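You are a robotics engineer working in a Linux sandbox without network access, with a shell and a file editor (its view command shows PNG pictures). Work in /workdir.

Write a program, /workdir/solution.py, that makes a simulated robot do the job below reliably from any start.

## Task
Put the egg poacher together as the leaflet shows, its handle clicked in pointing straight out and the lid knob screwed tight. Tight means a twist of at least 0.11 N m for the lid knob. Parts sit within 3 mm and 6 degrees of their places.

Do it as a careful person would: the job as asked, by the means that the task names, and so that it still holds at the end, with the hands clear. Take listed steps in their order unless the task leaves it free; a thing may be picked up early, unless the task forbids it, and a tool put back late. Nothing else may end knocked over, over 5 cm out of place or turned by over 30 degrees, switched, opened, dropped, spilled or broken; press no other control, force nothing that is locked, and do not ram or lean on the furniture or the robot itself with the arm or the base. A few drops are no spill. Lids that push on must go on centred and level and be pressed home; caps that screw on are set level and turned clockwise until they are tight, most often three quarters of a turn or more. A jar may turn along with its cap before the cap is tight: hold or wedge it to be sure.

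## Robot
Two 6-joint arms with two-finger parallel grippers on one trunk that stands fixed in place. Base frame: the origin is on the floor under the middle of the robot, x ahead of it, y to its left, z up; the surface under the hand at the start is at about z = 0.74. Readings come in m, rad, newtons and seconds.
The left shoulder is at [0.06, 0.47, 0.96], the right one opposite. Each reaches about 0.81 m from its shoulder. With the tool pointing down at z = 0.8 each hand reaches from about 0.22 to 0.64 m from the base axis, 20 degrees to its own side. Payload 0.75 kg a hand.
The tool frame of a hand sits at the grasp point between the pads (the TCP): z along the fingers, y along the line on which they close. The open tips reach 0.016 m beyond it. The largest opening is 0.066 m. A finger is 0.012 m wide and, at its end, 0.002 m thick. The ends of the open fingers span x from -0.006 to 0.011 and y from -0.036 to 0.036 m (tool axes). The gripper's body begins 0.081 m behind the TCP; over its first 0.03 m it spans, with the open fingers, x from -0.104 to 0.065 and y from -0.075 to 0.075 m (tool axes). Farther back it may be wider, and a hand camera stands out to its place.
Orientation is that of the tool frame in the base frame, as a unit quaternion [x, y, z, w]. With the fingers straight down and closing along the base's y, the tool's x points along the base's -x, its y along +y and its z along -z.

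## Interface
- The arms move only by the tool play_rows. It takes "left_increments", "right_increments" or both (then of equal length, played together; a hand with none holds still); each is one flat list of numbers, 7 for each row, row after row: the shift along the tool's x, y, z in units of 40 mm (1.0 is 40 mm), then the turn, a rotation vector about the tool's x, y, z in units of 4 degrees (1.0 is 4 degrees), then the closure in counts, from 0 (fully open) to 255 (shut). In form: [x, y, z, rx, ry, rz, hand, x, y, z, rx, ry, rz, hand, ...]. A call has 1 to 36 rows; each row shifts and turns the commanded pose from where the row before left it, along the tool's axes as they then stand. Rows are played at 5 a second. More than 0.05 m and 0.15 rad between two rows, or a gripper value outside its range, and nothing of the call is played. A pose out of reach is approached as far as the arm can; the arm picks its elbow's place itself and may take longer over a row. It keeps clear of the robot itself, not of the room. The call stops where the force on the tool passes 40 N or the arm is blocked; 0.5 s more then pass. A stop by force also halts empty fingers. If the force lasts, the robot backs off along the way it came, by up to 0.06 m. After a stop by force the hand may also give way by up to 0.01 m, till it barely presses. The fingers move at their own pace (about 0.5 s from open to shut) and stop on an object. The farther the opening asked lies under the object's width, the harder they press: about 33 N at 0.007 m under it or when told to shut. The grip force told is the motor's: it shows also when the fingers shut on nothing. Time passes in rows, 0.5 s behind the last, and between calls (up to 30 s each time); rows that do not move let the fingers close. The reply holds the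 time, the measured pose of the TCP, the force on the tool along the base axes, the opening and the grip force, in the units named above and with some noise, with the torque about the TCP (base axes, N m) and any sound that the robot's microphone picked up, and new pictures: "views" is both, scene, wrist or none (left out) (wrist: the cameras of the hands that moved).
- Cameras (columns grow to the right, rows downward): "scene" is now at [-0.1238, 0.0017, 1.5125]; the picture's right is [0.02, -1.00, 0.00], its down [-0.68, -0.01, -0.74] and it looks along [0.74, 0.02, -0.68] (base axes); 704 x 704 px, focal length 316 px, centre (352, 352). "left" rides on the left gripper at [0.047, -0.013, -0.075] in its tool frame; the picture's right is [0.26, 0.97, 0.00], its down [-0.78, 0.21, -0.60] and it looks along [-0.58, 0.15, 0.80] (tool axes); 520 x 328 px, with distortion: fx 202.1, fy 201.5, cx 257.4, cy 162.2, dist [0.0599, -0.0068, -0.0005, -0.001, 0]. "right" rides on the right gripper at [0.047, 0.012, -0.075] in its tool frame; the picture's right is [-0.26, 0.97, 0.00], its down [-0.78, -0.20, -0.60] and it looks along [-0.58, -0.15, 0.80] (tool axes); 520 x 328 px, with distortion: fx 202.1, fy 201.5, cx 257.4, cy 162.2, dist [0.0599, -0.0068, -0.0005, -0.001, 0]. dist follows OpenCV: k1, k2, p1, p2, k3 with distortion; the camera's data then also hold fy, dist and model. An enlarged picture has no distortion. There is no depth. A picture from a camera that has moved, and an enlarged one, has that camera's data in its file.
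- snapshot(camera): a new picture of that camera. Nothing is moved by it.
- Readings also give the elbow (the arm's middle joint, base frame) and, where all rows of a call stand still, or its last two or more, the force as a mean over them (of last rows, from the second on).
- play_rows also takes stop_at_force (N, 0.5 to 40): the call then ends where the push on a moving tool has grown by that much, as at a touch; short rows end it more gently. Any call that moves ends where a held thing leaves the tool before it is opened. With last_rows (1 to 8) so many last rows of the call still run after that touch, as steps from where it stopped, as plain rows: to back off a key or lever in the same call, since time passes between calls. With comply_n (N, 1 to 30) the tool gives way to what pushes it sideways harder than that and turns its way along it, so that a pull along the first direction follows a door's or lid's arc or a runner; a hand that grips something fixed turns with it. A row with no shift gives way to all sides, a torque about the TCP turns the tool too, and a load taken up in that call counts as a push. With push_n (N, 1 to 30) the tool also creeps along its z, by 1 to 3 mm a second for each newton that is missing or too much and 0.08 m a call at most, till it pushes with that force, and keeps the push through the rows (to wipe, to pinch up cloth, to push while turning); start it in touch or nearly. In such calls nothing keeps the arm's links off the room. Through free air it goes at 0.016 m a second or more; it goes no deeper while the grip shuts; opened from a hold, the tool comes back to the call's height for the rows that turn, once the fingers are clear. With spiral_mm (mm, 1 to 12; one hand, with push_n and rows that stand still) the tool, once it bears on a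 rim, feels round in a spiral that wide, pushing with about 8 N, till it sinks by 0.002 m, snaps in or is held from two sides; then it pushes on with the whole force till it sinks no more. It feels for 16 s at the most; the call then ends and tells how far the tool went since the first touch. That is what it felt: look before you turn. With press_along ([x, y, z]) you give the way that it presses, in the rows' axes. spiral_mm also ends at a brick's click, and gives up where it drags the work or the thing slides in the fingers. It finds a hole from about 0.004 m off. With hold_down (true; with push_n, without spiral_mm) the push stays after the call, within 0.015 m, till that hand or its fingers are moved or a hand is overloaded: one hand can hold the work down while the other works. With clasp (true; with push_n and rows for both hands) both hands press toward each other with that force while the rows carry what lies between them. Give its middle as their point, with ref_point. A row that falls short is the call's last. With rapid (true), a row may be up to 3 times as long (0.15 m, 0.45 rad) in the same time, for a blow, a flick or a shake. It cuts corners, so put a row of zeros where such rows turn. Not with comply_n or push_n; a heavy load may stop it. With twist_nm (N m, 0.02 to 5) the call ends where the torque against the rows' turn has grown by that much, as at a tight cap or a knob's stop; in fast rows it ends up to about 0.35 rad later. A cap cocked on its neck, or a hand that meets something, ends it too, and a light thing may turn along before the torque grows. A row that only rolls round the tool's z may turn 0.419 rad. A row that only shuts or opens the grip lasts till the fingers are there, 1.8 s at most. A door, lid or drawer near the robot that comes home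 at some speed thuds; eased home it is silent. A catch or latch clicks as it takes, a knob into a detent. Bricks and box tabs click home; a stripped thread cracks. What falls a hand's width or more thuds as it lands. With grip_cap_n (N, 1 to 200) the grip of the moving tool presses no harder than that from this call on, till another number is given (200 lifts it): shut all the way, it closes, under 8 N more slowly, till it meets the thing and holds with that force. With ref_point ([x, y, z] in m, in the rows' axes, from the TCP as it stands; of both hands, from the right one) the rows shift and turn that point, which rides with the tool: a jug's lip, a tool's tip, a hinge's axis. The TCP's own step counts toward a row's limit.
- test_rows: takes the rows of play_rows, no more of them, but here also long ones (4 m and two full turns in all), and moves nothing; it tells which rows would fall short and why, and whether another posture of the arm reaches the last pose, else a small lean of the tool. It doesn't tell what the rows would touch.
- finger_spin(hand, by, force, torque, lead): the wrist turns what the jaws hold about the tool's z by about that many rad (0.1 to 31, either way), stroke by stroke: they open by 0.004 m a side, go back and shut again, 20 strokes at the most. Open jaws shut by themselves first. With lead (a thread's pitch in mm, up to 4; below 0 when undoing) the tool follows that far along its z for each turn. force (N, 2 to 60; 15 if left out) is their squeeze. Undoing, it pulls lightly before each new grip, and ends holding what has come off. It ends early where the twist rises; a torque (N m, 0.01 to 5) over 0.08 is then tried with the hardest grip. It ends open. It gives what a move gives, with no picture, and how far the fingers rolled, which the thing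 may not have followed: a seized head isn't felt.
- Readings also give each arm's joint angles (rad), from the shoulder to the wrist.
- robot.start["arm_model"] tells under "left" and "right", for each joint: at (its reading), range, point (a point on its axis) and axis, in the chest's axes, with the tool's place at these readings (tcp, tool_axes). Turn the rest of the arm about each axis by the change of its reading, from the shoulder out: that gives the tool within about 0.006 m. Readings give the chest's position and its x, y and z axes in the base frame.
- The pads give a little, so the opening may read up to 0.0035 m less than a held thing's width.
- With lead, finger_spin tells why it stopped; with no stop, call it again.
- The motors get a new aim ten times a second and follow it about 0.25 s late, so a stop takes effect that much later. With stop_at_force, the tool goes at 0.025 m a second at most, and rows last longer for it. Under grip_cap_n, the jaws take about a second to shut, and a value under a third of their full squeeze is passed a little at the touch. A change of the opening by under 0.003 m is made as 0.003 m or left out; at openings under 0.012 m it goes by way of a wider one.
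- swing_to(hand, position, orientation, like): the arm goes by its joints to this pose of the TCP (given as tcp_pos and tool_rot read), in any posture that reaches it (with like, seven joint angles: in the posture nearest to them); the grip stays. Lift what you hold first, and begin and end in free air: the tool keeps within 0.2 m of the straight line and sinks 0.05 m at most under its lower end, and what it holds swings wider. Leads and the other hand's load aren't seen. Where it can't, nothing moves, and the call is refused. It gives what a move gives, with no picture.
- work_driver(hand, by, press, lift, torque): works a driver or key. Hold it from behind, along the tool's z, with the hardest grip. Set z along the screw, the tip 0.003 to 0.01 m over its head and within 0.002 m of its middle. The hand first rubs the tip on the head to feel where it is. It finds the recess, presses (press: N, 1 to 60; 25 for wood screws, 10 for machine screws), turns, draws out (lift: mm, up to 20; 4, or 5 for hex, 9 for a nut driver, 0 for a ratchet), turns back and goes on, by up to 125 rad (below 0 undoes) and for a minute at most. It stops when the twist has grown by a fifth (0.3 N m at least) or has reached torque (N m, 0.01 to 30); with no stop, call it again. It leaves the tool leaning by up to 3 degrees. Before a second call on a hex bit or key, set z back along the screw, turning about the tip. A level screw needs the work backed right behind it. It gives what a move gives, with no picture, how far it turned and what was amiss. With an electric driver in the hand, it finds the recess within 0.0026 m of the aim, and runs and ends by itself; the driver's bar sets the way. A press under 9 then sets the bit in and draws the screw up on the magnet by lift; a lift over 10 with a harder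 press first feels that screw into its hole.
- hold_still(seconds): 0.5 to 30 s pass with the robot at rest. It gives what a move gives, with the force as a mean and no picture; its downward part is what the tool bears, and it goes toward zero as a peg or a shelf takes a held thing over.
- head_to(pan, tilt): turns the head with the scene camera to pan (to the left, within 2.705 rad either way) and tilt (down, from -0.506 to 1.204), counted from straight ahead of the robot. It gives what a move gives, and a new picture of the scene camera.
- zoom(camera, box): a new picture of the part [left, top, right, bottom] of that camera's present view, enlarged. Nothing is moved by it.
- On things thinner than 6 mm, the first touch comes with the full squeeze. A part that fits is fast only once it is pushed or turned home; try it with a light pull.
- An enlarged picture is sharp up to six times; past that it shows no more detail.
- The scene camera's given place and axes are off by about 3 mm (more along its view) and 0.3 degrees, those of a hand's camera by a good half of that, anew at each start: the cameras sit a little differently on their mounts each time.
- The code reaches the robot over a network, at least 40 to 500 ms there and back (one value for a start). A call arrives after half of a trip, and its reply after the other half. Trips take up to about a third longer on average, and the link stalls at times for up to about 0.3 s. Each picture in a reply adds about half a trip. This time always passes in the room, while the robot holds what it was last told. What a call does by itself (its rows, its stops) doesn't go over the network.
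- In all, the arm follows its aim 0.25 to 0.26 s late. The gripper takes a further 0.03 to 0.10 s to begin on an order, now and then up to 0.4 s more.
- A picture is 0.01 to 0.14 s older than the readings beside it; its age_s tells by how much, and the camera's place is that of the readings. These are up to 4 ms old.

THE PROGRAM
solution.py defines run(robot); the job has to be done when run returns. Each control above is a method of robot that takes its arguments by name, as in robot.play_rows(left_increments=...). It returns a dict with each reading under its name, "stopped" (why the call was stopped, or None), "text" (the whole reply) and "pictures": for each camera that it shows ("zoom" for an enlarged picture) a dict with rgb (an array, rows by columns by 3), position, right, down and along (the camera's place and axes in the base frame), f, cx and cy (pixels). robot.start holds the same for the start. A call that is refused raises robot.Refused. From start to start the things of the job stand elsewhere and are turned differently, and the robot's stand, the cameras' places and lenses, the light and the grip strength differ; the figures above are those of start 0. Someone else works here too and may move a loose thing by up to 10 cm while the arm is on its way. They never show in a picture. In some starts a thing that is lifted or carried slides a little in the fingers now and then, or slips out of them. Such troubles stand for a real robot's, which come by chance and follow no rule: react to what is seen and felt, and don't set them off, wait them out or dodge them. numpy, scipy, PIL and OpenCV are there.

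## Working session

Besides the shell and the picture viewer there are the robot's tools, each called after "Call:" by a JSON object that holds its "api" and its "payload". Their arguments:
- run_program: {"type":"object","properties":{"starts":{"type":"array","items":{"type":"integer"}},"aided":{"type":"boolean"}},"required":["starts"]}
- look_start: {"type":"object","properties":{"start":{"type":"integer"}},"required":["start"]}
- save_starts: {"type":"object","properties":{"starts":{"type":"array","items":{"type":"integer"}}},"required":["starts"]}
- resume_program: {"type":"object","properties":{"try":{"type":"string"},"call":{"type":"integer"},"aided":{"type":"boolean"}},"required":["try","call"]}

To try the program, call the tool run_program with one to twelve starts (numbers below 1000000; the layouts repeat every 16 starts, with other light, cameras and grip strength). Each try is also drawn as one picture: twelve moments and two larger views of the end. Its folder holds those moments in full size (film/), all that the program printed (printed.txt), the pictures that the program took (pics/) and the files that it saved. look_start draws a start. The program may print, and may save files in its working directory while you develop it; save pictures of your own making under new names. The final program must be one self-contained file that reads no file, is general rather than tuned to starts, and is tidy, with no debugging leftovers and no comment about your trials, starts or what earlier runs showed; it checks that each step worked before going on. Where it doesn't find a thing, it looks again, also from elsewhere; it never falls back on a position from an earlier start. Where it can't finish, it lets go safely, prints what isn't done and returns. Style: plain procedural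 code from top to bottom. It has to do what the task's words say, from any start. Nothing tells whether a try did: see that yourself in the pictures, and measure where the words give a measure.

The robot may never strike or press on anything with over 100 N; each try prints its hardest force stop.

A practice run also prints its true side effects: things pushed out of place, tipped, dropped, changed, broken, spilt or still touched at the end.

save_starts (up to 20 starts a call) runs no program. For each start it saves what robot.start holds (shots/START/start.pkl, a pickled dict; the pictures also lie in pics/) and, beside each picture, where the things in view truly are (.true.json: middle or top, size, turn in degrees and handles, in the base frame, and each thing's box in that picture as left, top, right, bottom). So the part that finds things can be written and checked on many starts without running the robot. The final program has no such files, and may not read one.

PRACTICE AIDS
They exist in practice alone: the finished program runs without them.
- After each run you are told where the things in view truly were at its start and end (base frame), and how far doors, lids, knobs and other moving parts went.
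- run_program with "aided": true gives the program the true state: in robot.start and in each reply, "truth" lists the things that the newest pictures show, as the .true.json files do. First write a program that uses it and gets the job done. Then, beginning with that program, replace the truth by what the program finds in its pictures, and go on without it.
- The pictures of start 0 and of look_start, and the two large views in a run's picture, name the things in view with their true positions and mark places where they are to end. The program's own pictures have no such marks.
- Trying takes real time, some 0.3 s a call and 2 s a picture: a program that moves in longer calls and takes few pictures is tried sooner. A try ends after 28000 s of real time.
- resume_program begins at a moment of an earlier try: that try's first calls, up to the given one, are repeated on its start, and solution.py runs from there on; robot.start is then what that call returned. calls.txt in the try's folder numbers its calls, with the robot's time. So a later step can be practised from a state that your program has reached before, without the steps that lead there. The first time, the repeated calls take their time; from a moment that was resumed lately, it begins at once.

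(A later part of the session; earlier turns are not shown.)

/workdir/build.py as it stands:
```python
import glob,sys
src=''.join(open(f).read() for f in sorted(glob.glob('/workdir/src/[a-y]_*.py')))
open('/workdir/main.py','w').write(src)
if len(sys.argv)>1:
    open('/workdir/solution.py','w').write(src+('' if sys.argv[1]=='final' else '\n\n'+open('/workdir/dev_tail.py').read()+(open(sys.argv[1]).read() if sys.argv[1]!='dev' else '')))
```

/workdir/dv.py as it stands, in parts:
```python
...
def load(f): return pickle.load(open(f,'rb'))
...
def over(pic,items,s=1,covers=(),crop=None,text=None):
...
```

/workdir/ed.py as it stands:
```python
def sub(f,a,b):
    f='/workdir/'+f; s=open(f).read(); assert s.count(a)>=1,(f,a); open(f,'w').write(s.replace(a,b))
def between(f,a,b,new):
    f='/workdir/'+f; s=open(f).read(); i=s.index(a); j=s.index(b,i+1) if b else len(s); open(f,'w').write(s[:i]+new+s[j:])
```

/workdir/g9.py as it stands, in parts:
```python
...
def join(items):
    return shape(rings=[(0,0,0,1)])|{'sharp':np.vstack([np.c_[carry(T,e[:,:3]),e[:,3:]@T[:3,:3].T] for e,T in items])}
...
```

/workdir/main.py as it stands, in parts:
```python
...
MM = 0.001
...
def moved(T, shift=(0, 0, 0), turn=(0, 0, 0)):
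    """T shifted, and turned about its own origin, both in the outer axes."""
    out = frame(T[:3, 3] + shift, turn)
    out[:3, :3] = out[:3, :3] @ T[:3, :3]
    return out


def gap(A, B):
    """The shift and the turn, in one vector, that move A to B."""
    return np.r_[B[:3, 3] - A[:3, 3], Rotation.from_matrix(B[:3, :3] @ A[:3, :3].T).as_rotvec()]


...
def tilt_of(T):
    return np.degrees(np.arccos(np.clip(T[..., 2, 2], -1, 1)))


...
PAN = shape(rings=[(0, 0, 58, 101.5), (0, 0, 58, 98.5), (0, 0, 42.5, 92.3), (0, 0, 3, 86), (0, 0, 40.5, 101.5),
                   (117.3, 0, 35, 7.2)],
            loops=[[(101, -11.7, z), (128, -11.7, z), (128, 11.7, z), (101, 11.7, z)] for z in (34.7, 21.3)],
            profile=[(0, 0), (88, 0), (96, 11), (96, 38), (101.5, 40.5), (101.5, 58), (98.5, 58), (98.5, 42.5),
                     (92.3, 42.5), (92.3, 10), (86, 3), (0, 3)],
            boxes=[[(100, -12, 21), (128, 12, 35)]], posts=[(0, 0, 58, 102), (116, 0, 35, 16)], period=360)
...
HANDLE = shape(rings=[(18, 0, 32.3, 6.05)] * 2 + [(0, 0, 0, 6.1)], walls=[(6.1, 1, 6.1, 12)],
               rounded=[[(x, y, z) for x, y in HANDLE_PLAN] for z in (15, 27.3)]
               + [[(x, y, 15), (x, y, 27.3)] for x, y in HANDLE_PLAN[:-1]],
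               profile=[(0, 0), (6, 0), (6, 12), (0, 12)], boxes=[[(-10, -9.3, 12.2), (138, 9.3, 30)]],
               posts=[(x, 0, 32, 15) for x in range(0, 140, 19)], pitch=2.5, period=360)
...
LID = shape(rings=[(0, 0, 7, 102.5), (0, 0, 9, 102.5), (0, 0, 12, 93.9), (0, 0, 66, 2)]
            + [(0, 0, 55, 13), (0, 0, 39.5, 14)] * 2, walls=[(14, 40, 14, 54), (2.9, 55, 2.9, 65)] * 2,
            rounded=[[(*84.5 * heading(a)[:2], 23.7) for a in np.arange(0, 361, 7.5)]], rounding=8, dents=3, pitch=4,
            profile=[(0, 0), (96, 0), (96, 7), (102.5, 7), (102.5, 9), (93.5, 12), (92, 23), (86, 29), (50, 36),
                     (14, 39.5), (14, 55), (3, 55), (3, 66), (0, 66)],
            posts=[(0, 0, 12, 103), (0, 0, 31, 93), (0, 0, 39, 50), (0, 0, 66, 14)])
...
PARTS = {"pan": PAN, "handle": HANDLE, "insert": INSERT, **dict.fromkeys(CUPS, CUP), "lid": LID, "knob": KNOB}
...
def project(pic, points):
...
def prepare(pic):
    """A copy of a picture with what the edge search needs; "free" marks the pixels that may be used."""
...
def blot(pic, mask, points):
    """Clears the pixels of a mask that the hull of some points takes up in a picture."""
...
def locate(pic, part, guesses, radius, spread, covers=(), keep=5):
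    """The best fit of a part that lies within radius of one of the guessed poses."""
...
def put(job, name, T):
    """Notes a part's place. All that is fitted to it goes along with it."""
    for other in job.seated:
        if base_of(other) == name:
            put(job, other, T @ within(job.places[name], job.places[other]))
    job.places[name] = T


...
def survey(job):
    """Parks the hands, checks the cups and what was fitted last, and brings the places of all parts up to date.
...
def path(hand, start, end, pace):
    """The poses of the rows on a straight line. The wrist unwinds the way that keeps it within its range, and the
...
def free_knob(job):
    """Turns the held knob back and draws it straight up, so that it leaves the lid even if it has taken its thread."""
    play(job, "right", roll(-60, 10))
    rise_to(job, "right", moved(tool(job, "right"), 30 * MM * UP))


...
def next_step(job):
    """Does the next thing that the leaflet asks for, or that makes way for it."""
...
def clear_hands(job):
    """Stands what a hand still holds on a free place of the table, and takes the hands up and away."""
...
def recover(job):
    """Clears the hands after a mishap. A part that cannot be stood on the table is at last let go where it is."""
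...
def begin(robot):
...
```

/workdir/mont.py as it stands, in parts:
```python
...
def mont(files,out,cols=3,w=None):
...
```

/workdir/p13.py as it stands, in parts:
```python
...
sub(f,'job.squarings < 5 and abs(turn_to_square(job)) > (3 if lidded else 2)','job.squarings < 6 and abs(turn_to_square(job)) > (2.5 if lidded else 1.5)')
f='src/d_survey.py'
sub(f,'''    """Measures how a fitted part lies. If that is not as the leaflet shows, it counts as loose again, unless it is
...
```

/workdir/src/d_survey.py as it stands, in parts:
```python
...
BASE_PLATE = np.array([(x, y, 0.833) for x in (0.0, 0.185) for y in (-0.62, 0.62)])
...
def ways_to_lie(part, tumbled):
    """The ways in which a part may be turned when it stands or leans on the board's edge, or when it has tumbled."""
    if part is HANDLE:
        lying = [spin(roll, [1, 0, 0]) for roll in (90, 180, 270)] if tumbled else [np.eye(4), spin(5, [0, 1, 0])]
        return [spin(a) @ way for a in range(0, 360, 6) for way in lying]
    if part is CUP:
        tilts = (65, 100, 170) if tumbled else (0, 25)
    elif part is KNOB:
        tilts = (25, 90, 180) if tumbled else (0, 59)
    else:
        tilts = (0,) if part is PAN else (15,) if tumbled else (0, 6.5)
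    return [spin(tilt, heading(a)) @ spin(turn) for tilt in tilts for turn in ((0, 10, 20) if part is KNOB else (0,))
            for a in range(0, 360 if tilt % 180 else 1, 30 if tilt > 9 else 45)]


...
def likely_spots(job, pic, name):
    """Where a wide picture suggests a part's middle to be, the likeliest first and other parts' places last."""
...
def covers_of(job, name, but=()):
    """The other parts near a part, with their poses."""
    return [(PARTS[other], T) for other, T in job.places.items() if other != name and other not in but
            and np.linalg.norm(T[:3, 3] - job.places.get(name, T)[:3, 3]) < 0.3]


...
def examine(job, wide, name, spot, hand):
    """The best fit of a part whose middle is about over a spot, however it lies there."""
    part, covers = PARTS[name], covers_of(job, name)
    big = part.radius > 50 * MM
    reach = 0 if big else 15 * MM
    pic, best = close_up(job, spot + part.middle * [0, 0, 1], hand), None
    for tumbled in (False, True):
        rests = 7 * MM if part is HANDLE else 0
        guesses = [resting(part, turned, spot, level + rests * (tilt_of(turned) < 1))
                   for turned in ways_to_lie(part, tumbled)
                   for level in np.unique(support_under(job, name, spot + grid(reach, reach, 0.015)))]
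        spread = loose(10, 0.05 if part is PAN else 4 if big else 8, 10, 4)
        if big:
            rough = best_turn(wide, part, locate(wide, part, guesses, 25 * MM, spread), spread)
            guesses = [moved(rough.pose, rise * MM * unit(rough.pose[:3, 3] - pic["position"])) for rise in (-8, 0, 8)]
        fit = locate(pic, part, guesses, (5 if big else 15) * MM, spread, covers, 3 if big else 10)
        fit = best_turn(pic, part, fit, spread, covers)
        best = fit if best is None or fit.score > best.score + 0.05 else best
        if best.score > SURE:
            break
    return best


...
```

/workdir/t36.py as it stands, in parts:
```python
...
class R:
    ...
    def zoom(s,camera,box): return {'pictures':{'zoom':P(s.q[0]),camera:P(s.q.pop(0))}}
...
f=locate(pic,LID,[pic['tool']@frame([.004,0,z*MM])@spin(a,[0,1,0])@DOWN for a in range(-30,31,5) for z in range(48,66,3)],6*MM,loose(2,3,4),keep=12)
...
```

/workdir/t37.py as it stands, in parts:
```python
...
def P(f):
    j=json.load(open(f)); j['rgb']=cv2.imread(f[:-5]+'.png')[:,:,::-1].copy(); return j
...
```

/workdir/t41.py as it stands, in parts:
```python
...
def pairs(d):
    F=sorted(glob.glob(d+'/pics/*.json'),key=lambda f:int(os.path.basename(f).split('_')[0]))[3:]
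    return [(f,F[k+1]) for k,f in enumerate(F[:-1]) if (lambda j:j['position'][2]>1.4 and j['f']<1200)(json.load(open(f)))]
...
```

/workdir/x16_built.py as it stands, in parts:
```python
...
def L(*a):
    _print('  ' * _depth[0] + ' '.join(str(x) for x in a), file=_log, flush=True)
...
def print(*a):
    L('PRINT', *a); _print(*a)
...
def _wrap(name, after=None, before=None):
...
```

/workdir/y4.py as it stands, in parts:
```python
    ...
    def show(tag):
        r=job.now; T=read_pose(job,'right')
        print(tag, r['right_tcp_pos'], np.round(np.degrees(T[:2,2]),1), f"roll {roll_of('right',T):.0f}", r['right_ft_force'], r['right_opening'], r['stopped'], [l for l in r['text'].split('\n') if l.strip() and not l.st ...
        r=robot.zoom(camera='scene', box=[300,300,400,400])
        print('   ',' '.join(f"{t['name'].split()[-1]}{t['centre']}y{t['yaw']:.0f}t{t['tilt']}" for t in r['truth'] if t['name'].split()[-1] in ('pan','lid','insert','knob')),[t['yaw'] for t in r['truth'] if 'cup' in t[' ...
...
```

View /workdir/m.png

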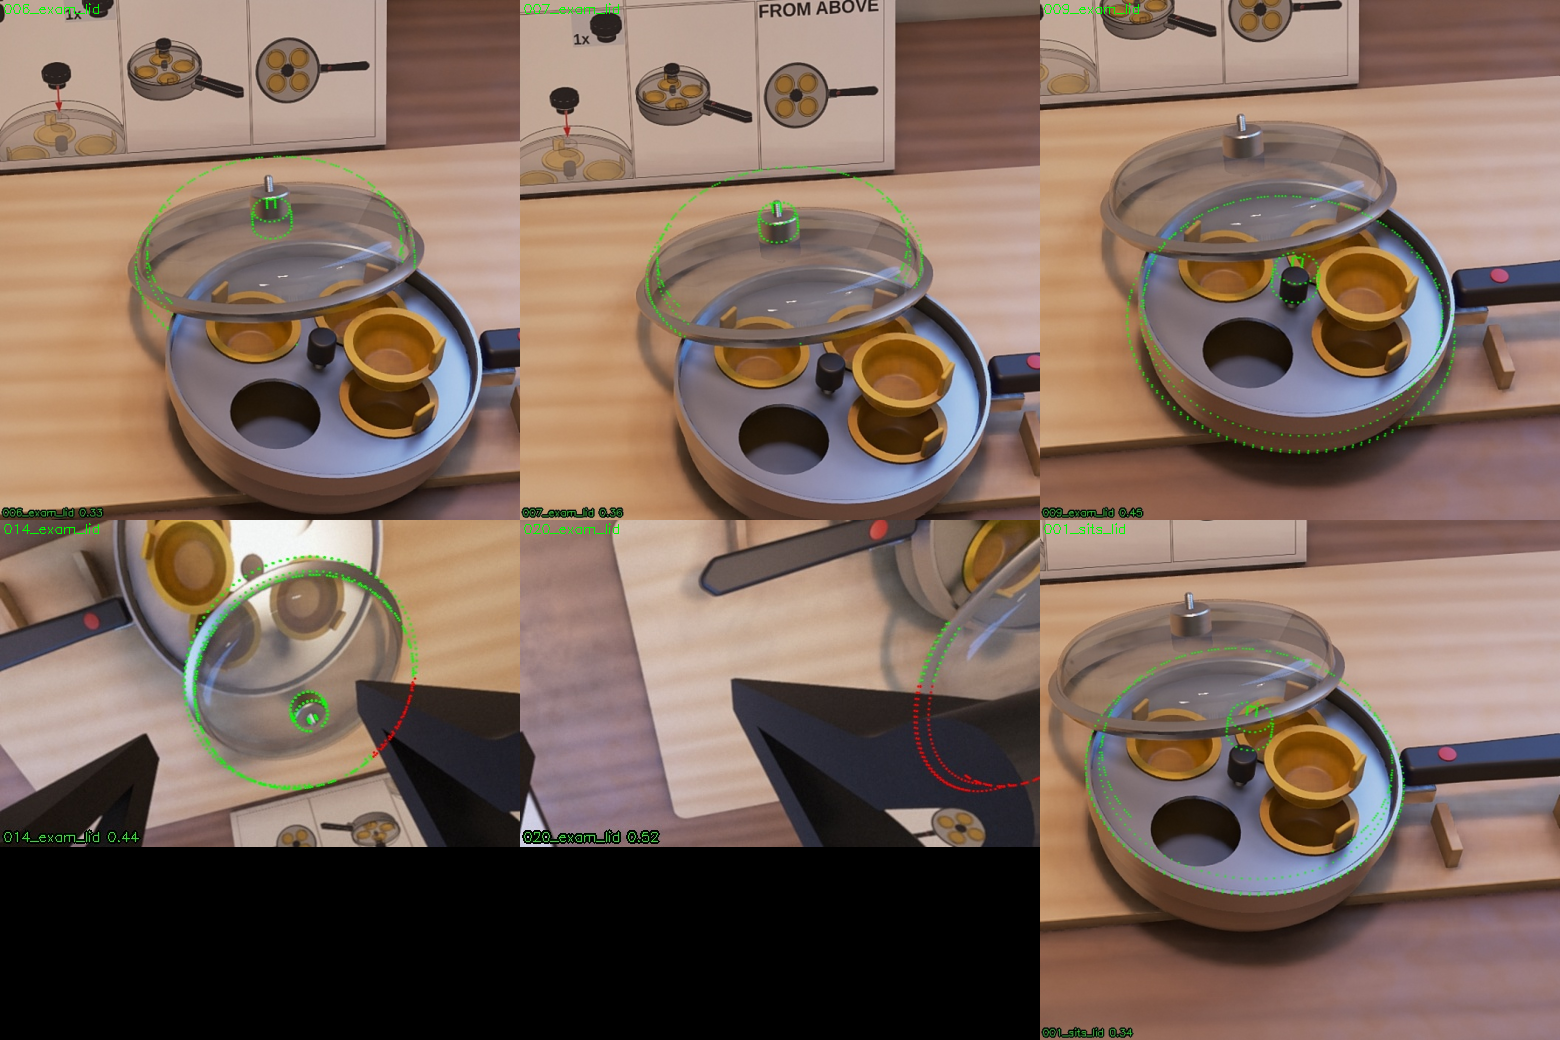

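```bash
cd /workdir && cp -r src src_bak && cat > p15.py <<'E'
from ed import *
sub('src/d_survey.py','''tilts = (0,) if part is PAN else (15,) if tumbled else (0, 6.5)''','''tilts = (0,) if part is PAN else (15, 25) if tumbled else (0, 6.5)''')
sub('src/d_survey.py','''    reach = 0 if big else 15 * MM
    pic, best''','''    pic, best''')
sub('src/d_survey.py','''        rests = 7 * MM if part is HANDLE else 0
''','''        rests, reach = 7 * MM if part is HANDLE else 0, 15 * MM if not big else 30 * MM * tumbled
''')
sub('src/d_survey.py','''locate(wide, part, guesses, 25 * MM, spread), spread)''','''locate(wide, part, guesses, 25 * MM + reach, spread), spread)''')
E
python3 p15.py && python3 build.py && cat > t47.py <<'E'
from t41 import *
PP=pairs('runs/054_start103'); 
first=[p for p in PP if int(os.path.basename(p[0]).split('_')[0])>1300][0]; 
ims=[]
F=sorted(glob.glob('runs/054_start103/pics/*.json'),key=lambda f:int(os.path.basename(f).split('_')[0]))
print(len(F),PP[-7:])
wide=prepare(P(PP[-1][0])); blot(wide,wide['free'],BASE_PLATE)
for k in ('006','007','009'):
    d=load(f'runs/054_start103/d/{k}_exam_lid.pkl'); job=SimpleNamespace(**d['job']); pic=prepare(d['pic']); blot(pic,pic['free'],BASE_PLATE)
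    main.close_up=lambda *a,**k:pic
    spots=likely_spots(job,wide,'lid'); spot=spots[{'006':0,'007':1,'009':3}[k]]
    t=time.time(); f=examine(job,wide,'lid',spot,None); print(k,spot,f'{f.score:.2f}',show(f.pose),f'{time.time()-t:.1f}s')
    ims.append(over(pic,[(LID,f.pose)],1,covers_of(job,'lid')))
mont(ims,'m.png',3,520)
E
python3 t47.py
```

```text
246 [('runs/054_start103/pics/1239_zoom.json', 'runs/054_start103/pics/1240_zoom.json'), ('runs/054_start103/pics/1290_zoom.json', 'runs/054_start103/pics/1291_zoom.json'), ('runs/054_start103/pics/1340_zoom.json', 'runs/054_start103/pics/1341_zoom.json'), ('runs/054_start103/pics/1391_zoom.json', 'runs/054_start103/pics/1392_zoom.json'), ('runs/054_start103/pics/1442_zoom.json', 'runs/054_start103/pics/1443_zoom.json')]
006 [ 0.566 -0.148  0.752] 0.84 p [ 552.6 -156.1  795.7] yaw 4.7 tilt 24.7 axis [23.6  3.8] 1.0s
007 [ 0.59  -0.16   0.752] 0.84 p [ 552.1 -156.1  796.1] yaw 4.3 tilt 24.7 axis [23.6  3.8] 0.8s
009 [ 0.459 -0.173  0.802] 0.45 p [ 427.8 -162.3  810.5] yaw -1.4 tilt 1.7 axis [ 1.6 -0.5] 0.9s
```

```bash
cd /workdir; grep -l "shots" t*.py; ls shots | wc -l; cat t40.py
```

```text
t31.py
t32.py
t36.py
t6.py
18
import main, final_v3, pickle, glob, copy, numpy as np, cv2
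from types import SimpleNamespace
from multiprocessing import Pool
np.set_printoptions(precision=1,suppress=True,linewidth=200)
def one(f):
    d=pickle.load(open(f,'rb'))
    if 'lid' not in list(d['job']['seated']) or not isinstance(d['job']['seated'],list): return None
    out=[]
    for M in (final_v3,main):
        job=SimpleNamespace(**copy.deepcopy(d['job'])); pic=M.prepare(dict(d['pic'])); pic['free']=d['pic']['free'].copy()
        M.place_camera(job,'right',pic); M.hand_picture=lambda *a,**k:pic
        fits=[]; _l=M.locate
        def l(*a,**k): fits.append(_l(*a,**k)); return fits[-1]
        M.locate=l
        try: M.sight(job,'right','lid'); ok=True
        except M.Mishap: ok=False
        M.locate=_l
        out.append((ok,fits[-3 if ok else -1].score,job.places['lid'],np.degrees(job.lean['right'])))
    a,b=out
    return f[5:16],a[0],b[0],a[1],b[1],main.gap(a[2],b[2])[:3]*1000,b[3]-a[3]
if __name__=='__main__':
    cv2.setNumThreads(1)
    F=sorted(glob.glob('runs/02[5-7]*/d/*see_lid.pkl'))
    with Pool(2) as p: R=[r for r in p.map(one,F) if r]
    print(len(R),'ok',sum(r[1] for r in R),sum(r[2] for r in R))
    S=np.array([r[3:5] for r in R]); print('score min',S.min(0).round(2).tolist(),'mean',S.mean(0).round(2).tolist())
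    D=np.array([r[5] for r in R]); print('diff mean',D.mean(0),'sd',D.std(0),'max',abs(D).max(0))
    L=np.array([r[6] for r in R]); print('lean mean',L.mean(0),'sd',L.std(0),'max',abs(L).max(0))
    for r in sorted(R,key=lambda r:r[4])[:6]+sorted(R,key=lambda r:-np.linalg.norm(r[5]))[:6]: print(r[0],f'{r[3]:.2f} {r[4]:.2f}',r[5],r[6])
```

```bash
cd /workdir; cat t36.py | head -30; cat > t48.py <<'E'
import main, final_v4, pickle, glob, copy, os, json, time, numpy as np, cv2
from types import SimpleNamespace
from multiprocessing import Pool
np.set_printoptions(precision=1,suppress=True,linewidth=200)
def P(f):
    j=json.load(open(f)); j['rgb']=cv2.imread(f[:-5]+'.png')[:,:,::-1].copy(); return j
def one(f):
    d=pickle.load(open(f,'rb')); name=f.split('_')[-1][:-4]
    if not isinstance(d['job']['seated'],list) or d['pic']['position'][2]<1.4: return None
    run=f.split('/d/')[0]; F=sorted(glob.glob(run+'/pics/*zoom.json'),key=lambda f:int(os.path.basename(f).split('_')[0]))
    J=[json.load(open(g)) for g in F]
    k=[i for i,j in enumerate(J) if abs(j['cx']-d['pic']['cx'])<.2 and abs(j['cy']-d['pic']['cy'])<.2]
    if not k: return None
    w=[i for i in range(k[0]) if J[i]['f']<1200 and J[i]['position'][2]>1.4][-1]
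    out=[]
    for M in (final_v4,main):
        job=SimpleNamespace(**copy.deepcopy(d['job'])); pic=M.prepare(dict(d['pic'])); wide=M.prepare(P(F[w]))
        for p in (pic,wide): M.blot(p,p['free'],M.BASE_PLATE)
        M.close_up=lambda *a,**k:pic
        spots=M.likely_spots(job,wide,name); mid=lambda s:np.linalg.norm(M.project(pic,s+M.PARTS[name].middle*[0,0,1])-352)
        spot=min(spots,key=mid); fit=M.examine(job,wide,name,spot,None); out.append(fit)
    a,b=out
    return f[5:],a.score,b.score,np.linalg.norm(main.gap(a.pose,b.pose)[:3])*1000,main.tilt_of(a.pose),main.tilt_of(b.pose)
if __name__=='__main__':
    cv2.setNumThreads(1)
    F=sorted(glob.glob('runs/02[4-7]*/d/*exam_lid.pkl')+glob.glob('runs/02[4-7]*/d/*exam_insert.pkl')+glob.glob('runs/02[5-7]*/d/*exam_pan.pkl')[::4])
    with Pool(2) as p: R=[r for r in p.map(one,F) if r]
    print(len(F),len(R))
    for r in R:
        if r[3]>.5 or r[1]<.62: print(r[0],np.round(r[1:3],2).tolist(),np.array(r[3:]))
E
time python3 t48.py
```

```text
from dv import *
import main, json, sys
D='runs/039_start85/pics/'
def P(n):
    j=json.load(open(D+n+'.json')); j['rgb']=cv2.imread(D+n+'.png')[:,:,::-1].copy(); return j
class R:
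    q=[]
    def snapshot(s,camera): return {'pictures':{camera:P(s.q.pop(0))}}
    def zoom(s,camera,box): return {'pictures':{'zoom':P(s.q[0]),camera:P(s.q.pop(0))}}
robot=R()
S=pickle.load(open('shots/85/start.pkl','rb'))
job = SimpleNamespace(robot=robot, now=dict(S), places={}, surveyed={}, seated=[], doubted=set(), mount={}, mount_told={}, lens={}, descent={},
     grasp={}, held=dict.fromkeys(SHOULDER), lean=dict.fromkeys(SHOULDER, np.zeros(2)), lean_spread=dict.fromkeys(SHOULDER, np.radians(3) ** 2 * np.eye(2)),tries=dict.fromkeys(PARTS,0))
measure_mount(job,'right',S['pictures']['right'])
job.places['pan']=frame([.526,-.271,BOARD_TOP])@spin(-90)
for n in ['handle','insert',*CUPS]:
    job.places[n]=seats(job,n)[0]; job.seated.append(n)
pic=prepare(P('574_zoom'))
put(job,'pan',locate(pic,assembly(job,pic),[job.places['pan']@spin(a) for a in range(-6,7,3)],20*MM,loose(5,.05,3,.2)).pose)
print(single_out(job,pic,'pan'),single_out(job,pic,'insert'),show(job.places['pan']))
job.surveyed['pan']=(job.places['pan'],1)
ims=[]
_hp=main.hand_picture
def hp(*a):
    hp.p=_hp(*a); return hp.p
main.hand_picture=hp
def at(n):
    robot.q=[n]; T=camera_frame(P(n))@np.linalg.inv(job.mount_told['right'])
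    job.now['right_tcp_pos']=T[:3,3]; job.now['right_tool_rot']=Rotation.from_matrix(T[:3,:3]).as_quat()
for n in ('576_right','578_right'):
187 154
025_start0/d/002_exam_insert.pkl [0.37, 0.37] [0.  1.4 1.4]
025_start12/d/022_exam_pan.pkl [0.29, 0.29] [0. 0. 0.]
027_start28/d/002_exam_insert.pkl [0.42, 0.42] [0.  2.3 2.3]
real	4m21.109s
user	7m46.663s
sys	0m0.754s
```

```bash
cd /workdir && cat > x18.py <<'E'
_wrap('is_astray', lambda job, st, r, seat: L('astray', r) if job.held['right'] == 'knob' else None)
_B = [(13, 0), (-11, 0), (0, 18), (-5, -12)]
_las = look_at_seat
def look_at_seat(job, name, T):
    _las(job, name, T)
    if name == 'knob' and _B:
        b = _B.pop(0); L('BIAS', b)
        put(job, 'pan', moved(job.places['pan'], np.r_[b, 0] * MM))
def _all(job, tag):
    job.robot.zoom(camera='scene', box=[100., 100., 600., 600.])
    L('TRUTH', tag, ' '.join(f"{t['name'].split()[-1]}{t['centre']}y{t['yaw']}t{t['tilt']}" for t in _last.get('truth', []) if 'pot' not in t['name']))
_tk = tighten_knob
def tighten_knob(job):
    _all(job, 'knob on')
    if not _B: return _tk(job)
    free_knob(job); job.seated.remove('knob'); job.held['right'] = 'knob'; job.tries['knob'] = 0
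    clear_hands(job)
def _run(robot):
    job = begin(robot); bad = 0
    for k in range(22):
        try:
            survey(job); _all(job, 'step')
            if job.tight: break
            next_step(job)
        except Mishap as m:
            print(m); recover(job); bad += 1
            if bad > 5: break
    print(job.seated, job.doubted, job.tight)
E
rm -f runs/054_start103/d/state_*.pkl; python3 build.py x18.py
```

```text
(no output)
```

Call:
{"api": "resume_program", "payload": {"try": "053_start103", "call": 1117, "aided": true}}

```text
start 103: the program ran to its end; ended at 3198 s after 918 calls; force stops 0; side effects: none; picture: runs/055_start103/film.png
truly, at the start (base frame, m): poacher insert middle [0.586, 0.298, 0.766], turned 97.0 degrees; poaching cup middle [0.396, 0.339, 0.774], turned -175.0 degrees; poaching cup middle [0.432, 0.217, 0.774], turned -180.0 degrees; poaching cup middle [0.343, 0.161, 0.762], turned 88.0 degrees; poaching cup middle [0.418, -0.003, 0.774], turned 94.0 degrees; glass poacher lid middle [0.591, -0.427, 0.785], turned -107.0 degrees; lid knob middle [0.362, -0.153, 0.754], turned 22.0 degrees; pan handle middle [0.425, -0.338, 0.775], turned -90.0 degrees; beech pastry board middle [0.55, -0.07, 0.756], turned -90.0 degrees; poacher pan middle [0.59, -0.038, 0.781], turned -90.0 degrees
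truly, at the end (base frame, m): poacher insert middle [0.445, -0.177, 0.808], turned 89.0 degrees; poaching cup middle [0.481, -0.141, 0.795], turned 44.0 degrees; poaching cup middle [0.407, -0.214, 0.795], turned -135.0 degrees; poaching cup middle [0.482, -0.213, 0.795], turned -45.0 degrees; poaching cup middle [0.408, -0.14, 0.795], turned 135.0 degrees; glass poacher lid middle [0.442, -0.18, 0.84], turned -25.0 degrees; lid knob middle [0.444, -0.177, 0.876], turned 34.0 degrees; pan handle middle [0.445, -0.36, 0.791], turned -90.0 degrees; pepper pot middle [0.305, -0.755, 0.773], turned -90.0 degrees; salt pot middle [0.305, -0.835, 0.773], turned -90.0 degrees
the cup 3 does not go into its seat
the cup 4 cannot be taken as it lies
the right hand does not get down to the knob
['handle', 'insert', 'cup 1', 'cup 2', 'cup 3', 'cup 4', 'lid', 'knob'] {'knob', 'lid'} True
```

```bash
cd /workdir; cp final_v4.py solution.py; grep -n "PRINT\|^> \|astray [TF]\|TRUTH\|BIAS\|  miss \|off seat\|RESUME\|STATE" runs/055_start103/log.txt | grep -v "> survey" | cut -c1-330 | head -150
```

```text
1:RESUME /workdir/runs/053_start103/d/state_410.pkl 34.1999999999999
3:  STATE 410 real 2s
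36:TRUTH step insert[0.457, -0.174, 0.808]y93.0t0 cup[0.491, -0.135, 0.795]y45.0t0 cup[0.422, -0.212, 0.795]y-147.0t0 cup[0.495, -0.209, 0.795]y-29.0t0 cup[0.443, -0.216, 0.821]y-128.0t0 lid[0.565, -0.157, 0.822]y-113.0t25 knob[0.411, 0.114, 0.769]y-105.0t59 handle[0.457, -0.359, 0.791]y-90.0t0
37:> shift lid
93:  STATE 465 real 133s
105:TRUTH step insert[0.457, -0.174, 0.808]y93.0t0 cup[0.491, -0.135, 0.795]y45.0t0 cup[0.422, -0.212, 0.795]y-147.0t0 cup[0.495, -0.209, 0.795]y-29.0t0 cup[0.443, -0.216, 0.821]y-128.0t0 lid[0.626, -0.343, 0.785]y-119.0t0 knob[0.411, 0.114, 0.769]y-105.0t59 handle[0.457, -0.359, 0.791]y-90.0t0
106:> put_on cup 1
172:    off seat True [-1.8 -0.6 -0.7  0.4 -0.1  0.2]
174:> let_go right
179:  STATE 519 real 231s
200:TRUTH step insert[0.456, -0.176, 0.808]y92.0t0 cup[0.491, -0.138, 0.795]y44.0t0 cup[0.42, -0.214, 0.795]y-148.0t0 cup[0.494, -0.212, 0.795]y-42.0t0 cup[0.425, -0.214, 0.817]y-118.0t27 lid[0.626, -0.343, 0.785]y-119.0t0 knob[0.411, 0.114, 0.769]y-105.0t59 handle[0.457, -0.359, 0.791]y-90.0t0
201:> square_insert
234:  STATE 550 real 294s
244:TRUTH step insert[0.455, -0.177, 0.808]y90.0t0 cup[0.492, -0.141, 0.795]y42.0t0 cup[0.418, -0.214, 0.795]y-150.0t0 cup[0.492, -0.214, 0.795]y-43.0t0 cup[0.423, -0.214, 0.817]y-119.0t27 lid[0.626, -0.343, 0.785]y-119.0t0 knob[0.411, 0.114, 0.769]y-105.0t59 handle[0.457, -0.36, 0.791]y-89.0t0
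245:> put_on cup 2
311:    off seat True [ 0.2 -0.9 -0.7  0.   0.3  0.6]
313:> let_go right
318:  STATE 603 real 365s
330:TRUTH step insert[0.455, -0.177, 0.808]y90.0t0 cup[0.491, -0.141, 0.795]y46.0t0 cup[0.418, -0.214, 0.795]y-150.0t0 cup[0.491, -0.215, 0.795]y-43.0t0 cup[0.423, -0.214, 0.817]y-119.0t27 lid[0.626, -0.343, 0.785]y-119.0t0 knob[0.411, 0.114, 0.769]y-105.0t59 handle[0.456, -0.361, 0.791]y-90.0t0
331:> put_on cup 3
414:    off seat False [ 3.6 -0.9 35.6  0.1 -0.6 -0.3]
418:    miss [4.5 0.7 0. ] cup[0.493, -0.14, 0.795]y44.0t0 cup[0.403, -0.206, 0.817]y-134.0t23 cup[0.491, -0.213, 0.795]y-46.0t0 cup[0.422, -0.216, 0.838]y-123.0t18 pan[0.455, -0.19, 0.781]y-90.0t0
440:    off seat False [ 7.8 -6.6 40.1 -3.4 -4.9 -0.6]
444:    miss [ 13.6 -13.    0. ] cup[0.493, -0.141, 0.795]y44.0t0 cup[0.405, -0.207, 0.816]y-137.0t30 cup[0.49, -0.214, 0.795]y-47.0t0 cup[0.425, -0.223, 0.834]y-132.0t17 pan[0.455, -0.19, 0.781]y-90.0t0
464:    off seat False [ 0.9  0.9 36.8 -2.7 -2.8  0.1]
468:    miss [ 8.7 -1.9  0. ] cup[0.494, -0.141, 0.795]y43.0t0 cup[0.393, -0.19, 0.824]y-133.0t50 cup[0.49, -0.214, 0.795]y-48.0t0 cup[0.419, -0.214, 0.829]y-139.0t6 pan[0.455, -0.19, 0.781]y-90.0t0
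469:PRINT the cup 3 does not go into its seat
470:> clear_hands
495:  STATE 707 real 602s
509:TRUTH step insert[0.455, -0.176, 0.808]y87.0t0 cup[0.494, -0.141, 0.795]y43.0t0 cup[0.267, -0.25, 0.762]y-102.0t0 cup[0.49, -0.214, 0.795]y-48.0t0 cup[0.331, -0.275, 0.762]y-129.0t0 lid[0.626, -0.343, 0.785]y-119.0t0 knob[0.411, 0.114, 0.769]y-105.0t59 handle[0.455, -0.361, 0.791]y-90.0t0
510:> square_insert
542:  STATE 732 real 652s
554:TRUTH step insert[0.453, -0.177, 0.808]y90.0t0 cup[0.491, -0.14, 0.795]y46.0t0 cup[0.267, -0.25, 0.762]y-102.0t0 cup[0.49, -0.213, 0.795]y-45.0t0 cup[0.331, -0.275, 0.762]y-129.0t0 lid[0.626, -0.343, 0.785]y-119.0t0 knob[0.411, 0.114, 0.769]y-105.0t59 handle[0.455, -0.361, 0.791]y-90.0t0
555:> put_on cup 3
621:    off seat True [-0.1  1.1 -0.1  0.7 -0.   0.1]
623:> let_go right
628:  STATE 785 real 761s
642:TRUTH step insert[0.45, -0.18, 0.808]y89.0t0 cup[0.488, -0.143, 0.795]y45.0t0 cup[0.412, -0.216, 0.795]y-135.0t0 cup[0.487, -0.216, 0.795]y-45.0t0 cup[0.331, -0.275, 0.762]y-129.0t0 lid[0.626, -0.343, 0.785]y-119.0t0 knob[0.411, 0.114, 0.769]y-105.0t59 handle[0.451, -0.364, 0.791]y-90.0t0
643:> shift cup 4
649:PRINT the cup 4 cannot be taken as it lies
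650:> clear_hands
656:  STATE 795 real 780s
673:TRUTH step insert[0.45, -0.18, 0.808]y89.0t0 cup[0.488, -0.143, 0.795]y45.0t0 cup[0.412, -0.216, 0.795]y-135.0t0 cup[0.487, -0.216, 0.795]y-45.0t0 cup[0.331, -0.275, 0.762]y-129.0t0 lid[0.626, -0.343, 0.785]y-119.0t0 knob[0.411, 0.114, 0.769]y-105.0t59 handle[0.451, -0.364, 0.791]y-90.0t0
674:> put_on cup 4
738:    off seat True [-1.4 -0.6  0.7 -0.   0.1 -0. ]
740:> let_go right
745:  STATE 848 real 875s
761:TRUTH step insert[0.45, -0.18, 0.808]y90.0t0 cup[0.487, -0.143, 0.795]y46.0t0 cup[0.412, -0.217, 0.795]y-135.0t0 cup[0.487, -0.216, 0.795]y-45.0t0 cup[0.413, -0.143, 0.795]y136.0t0 lid[0.626, -0.343, 0.785]y-119.0t0 knob[0.411, 0.114, 0.769]y-105.0t59 handle[0.451, -0.364, 0.791]y-90.0t0
762:> put_on lid
823:    off seat True [-0.7  1.   0.7  0.1  0.4 -0.2]
825:> let_go right
830:  STATE 895 real 974s
848:TRUTH step insert[0.45, -0.18, 0.808]y90.0t0 cup[0.487, -0.143, 0.795]y46.0t0 cup[0.412, -0.217, 0.795]y-135.0t0 cup[0.487, -0.216, 0.795]y-45.0t0 cup[0.413, -0.143, 0.795]y136.0t0 lid[0.45, -0.18, 0.836]y-117.0t0 knob[0.411, 0.114, 0.769]y-105.0t59 handle[0.451, -0.364, 0.791]y-90.0t0
849:> put_on knob
861:    BIAS (13, 0)
910:    off seat True [0.7 1.7 0.8 0.2 0.2 0.2]
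912:    off seat True [0.7 1.7 0.8 0.2 0.2 0.2]
914:    off seat True [0.7 1.7 0.8 0.2 0.2 0.2]
919:      miss [18.9  4.   0. ] knob[0.469, -0.175, 0.872]y-119.0t1 pan[0.451, -0.192, 0.781]y-90.0t0
920:    astray True
924:    miss [19.  4.  0.] knob[0.469, -0.175, 0.872]y-119.0t1 pan[0.451, -0.192, 0.781]y-90.0t0
953:    off seat True [-17.8  -2.3   4.7   0.2   0.    0.3]
955:    off seat True [-17.8  -2.3   4.7   0.2   0.    0.3]
957:    off seat True [-17.8  -2.3   4.7   0.2   0.    0.3]
962:      miss [ 0.2 -0.4  0. ] knob[0.45, -0.179, 0.876]y-119.0t0 pan[0.451, -0.192, 0.781]y-90.0t0
963:    astray False
964:TRUTH knob on insert[0.45, -0.18, 0.808]y90.0t0 cup[0.487, -0.143, 0.795]y46.0t0 cup[0.412, -0.217, 0.795]y-135.0t0 cup[0.487, -0.216, 0.795]y-45.0t0 cup[0.413, -0.143, 0.795]y136.0t0 lid[0.45, -0.179, 0.836]y-116.0t0 knob[0.45, -0.179, 0.876]y-119.0t0 handle[0.451, -0.364, 0.791]y-90.0t0 pan[0.451, -0.192, 0.781]y-90.0t0 bo
968:> clear_hands
991:  STATE 983 real 1169s
1011:TRUTH step insert[0.449, -0.181, 0.808]y90.0t0 cup[0.486, -0.144, 0.795]y46.0t0 cup[0.411, -0.218, 0.795]y-134.0t0 cup[0.486, -0.217, 0.795]y-44.0t0 cup[0.411, -0.145, 0.795]y136.0t0 lid[0.452, -0.18, 0.836]y-60.0t0 knob[0.321, -0.224, 0.754]y-4.0t0 handle[0.451, -0.365, 0.791]y-89.0t0
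1012:> put_on knob
1024:    BIAS (-11, 0)
1075:    off seat False [-0.2  0.8 10.7  0.7 -0.1  0.1]
1080:      miss [-9.4  0.2  0. ] knob[0.442, -0.179, 0.883]y31.0t1 pan[0.45, -0.194, 0.781]y-90.0t0
1081:    astray True
1085:    off seat False [-0.1  1.  10.5  0.9 -0.3  0.1]
1090:      miss [-9.   0.3  0. ] knob[0.442, -0.179, 0.883]y31.0t1 pan[0.45, -0.194, 0.781]y-90.0t0
1091:    astray True
1095:    off seat False [-0.   1.  10.5  1.  -0.4  0.1]
1099:    miss [-9.   0.4  0. ] knob[0.442, -0.179, 0.883]y31.0t1 pan[0.45, -0.194, 0.781]y-90.0t0
1129:    off seat True [10.3  0.7  4.  -0.2 -0.  -0. ]
1131:    off seat True [10.3  0.7  4.  -0.2 -0.  -0. ]
1133:    off seat True [10.3  0.7  4.  -0.2 -0.  -0. ]
1138:      miss [ 0.1 -0.3  0. ] knob[0.452, -0.179, 0.876]y31.0t0 pan[0.45, -0.193, 0.781]y-90.0t0
1139:    astray False
1140:TRUTH knob on insert[0.449, -0.181, 0.808]y90.0t0 cup[0.486, -0.144, 0.795]y46.0t0 cup[0.412, -0.218, 0.795]y-134.0t0 cup[0.486, -0.217, 0.795]y-44.0t0 cup[0.412, -0.145, 0.795]y136.0t0 lid[0.452, -0.179, 0.836]y-60.0t0 knob[0.452, -0.179, 0.876]y31.0t0 handle[0.451, -0.365, 0.791]y-89.0t0 pan[0.45, -0.193, 0.781]y-90.0t0 b
1144:> clear_hands
1173:  STATE 1082 real 1374s
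1193:TRUTH step insert[0.45, -0.181, 0.808]y91.0t0 cup[0.487, -0.143, 0.795]y47.0t0 cup[0.413, -0.218, 0.795]y-134.0t0 cup[0.487, -0.217, 0.795]y-44.0t0 cup[0.412, -0.145, 0.795]y136.0t0 lid[0.448, -0.182, 0.839]y-1.0t4 knob[0.548, -0.298, 0.766]y-29.0t0 handle[0.454, -0.364, 0.791]y-89.0t0
1194:> put_on knob
1206:    BIAS (0, 18)
1267:PRINT the right hand does not get down to the knob
1268:> clear_hands
1274:  STATE 1141 real 1510s
1294:TRUTH step insert[0.444, -0.177, 0.808]y90.0t0 cup[0.482, -0.14, 0.795]y46.0t0 cup[0.407, -0.214, 0.795]y-135.0t0 cup[0.481, -0.213, 0.795]y-45.0t0 cup[0.407, -0.14, 0.795]y136.0t0 lid[0.442, -0.178, 0.839]y-3.0t4 knob[0.548, -0.298, 0.766]y-29.0t0 handle[0.445, -0.36, 0.791]y-90.0t0
1295:> put_on knob
1307:    BIAS (-5, -12)
1355:    off seat False [-0.1  1.4 10.2  0.1  0.5  0.4]
1360:      miss [  3.4 -10.9   0. ] knob[0.445, -0.184, 0.886]y55.0t5 pan[0.445, -0.189, 0.781]y-90.0t0
1361:    astray True
1365:    off seat False [-0.2  1.3 10.2  0.1  0.6  0.2]
1370:      miss [  3.5 -10.8   0. ] knob[0.445, -0.184, 0.886]y55.0t5 pan[0.445, -0.189, 0.781]y-90.0t0
1371:    astray True
1375:    off seat False [-0.1  1.4 10.1  0.2  0.4  0. ]
1379:    miss [  3.7 -10.7   0. ] knob[0.446, -0.184, 0.886]y55.0t5 pan[0.445, -0.189, 0.781]y-90.0t0
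1408:    off seat False [-3.9 13.5 10.3  0.4  0.2  0.6]
1413:      miss [-0.3  1.1  0. ] knob[0.441, -0.172, 0.887]y56.0t5 pan[0.445, -0.189, 0.781]y-90.0t0
1414:    astray False
1419:    off seat False [-3.5 13.8 10.2  0.6  0.1  0.6]
1424:      miss [0.1 1.4 0. ] knob[0.442, -0.172, 0.887]y56.0t5 pan[0.445, -0.189, 0.781]y-90.0t0
1425:    astray False
1430:    off seat False [ 2.   3.6  9.9  1.1 -0.2  1. ]
1434:    miss [ 5.1 -9.2  0. ] knob[0.447, -0.182, 0.886]y56.0t4 pan[0.445, -0.189, 0.781]y-90.0t0
1463:    off seat False [-3.2 14.1 10.2  0.6  0.1  0.5]
1468:      miss [0.2 1.8 0. ] knob[0.442, -0.171, 0.887]y56.0t5 pan[0.445, -0.189, 0.781]y-90.0t0
1469:    astray False
1474:    off seat False [-3.  14.2 10.1  0.8 -0.1  0.4]
1479:      miss [0.6 1.9 0. ] knob[0.442, -0.171, 0.887]y56.0t5 pan[0.445, -0.189, 0.781]y-90.0t0
1480:    astray False
1485:    off seat False [ 2.3  4.3  9.9  1.4 -0.4  1. ]
1489:    miss [ 5.8 -8.3  0. ] knob[0.447, -0.182, 0.886]y56.0t4 pan[0.445, -0.189, 0.781]y-90.0t0
1517:    off seat False [-3.8 12.4 10.4  0.2  0.2  0.1]
1522:      miss [-0.4  0.3  0. ] knob[0.441, -0.173, 0.887]y55.0t5 pan[0.445, -0.189, 0.781]y-90.0t0
1523:    astray False
1528:    off seat False [-3.3 12.7 10.2  0.4 -0.1  0.1]
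1533:      miss [0.3 0.8 0. ] knob[0.442, -0.173, 0.887]y55.0t5 pan[0.445, -0.189, 0.781]y-90.0t0
1534:    astray False
1537:    off seat True [-3.2  7.1  3.9  1.1 -0.7  0.3]
1542:      miss [ 1.1 -4.9  0. ] knob[0.442, -0.178, 0.881]y55.0t4 pan[0.445, -0.189, 0.781]y-90.0t0
1543:    astray False
1544:TRUTH knob on insert[0.444, -0.177, 0.808]y90.0t0 cup[0.481, -0.14, 0.795]y46.0t0 cup[0.407, -0.214, 0.795]y-135.0t0 cup[0.481, -0.213, 0.795]y-45.0t0 cup[0.407, -0.14, 0.795]y136.0t0 lid[0.439, -0.18, 0.841]y-1.0t4 knob[0.442, -0.178, 0.881]y55.0t4 handle[0.445, -0.36, 0.791]y-90.0t0 pan[0.445, -0.189, 0.781]y-90.0t0 board
1545:> tighten_knob
1600:  STATE 1324 real 2432s
1612:TRUTH step insert[0.445, -0.177, 0.808]y89.0t0 cup[0.481, -0.141, 0.795]y44.0t0 cup[0.407, -0.214, 0.795]y-135.0t0 cup[0.482, -0.213, 0.795]y-45.0t0 cup[0.408, -0.14, 0.795]y135.0t0 lid[0.442, -0.18, 0.84]y-25.0t6 knob[0.444, -0.177, 0.876]y34.0t6 handle[0.445, -0.36, 0.791]y-90.0t0
1613:PRINT ['handle', 'insert', 'cup 1', 'cup 2', 'cup 3', 'cup 4', 'lid', 'knob'] {'knob', 'lid'} True
```

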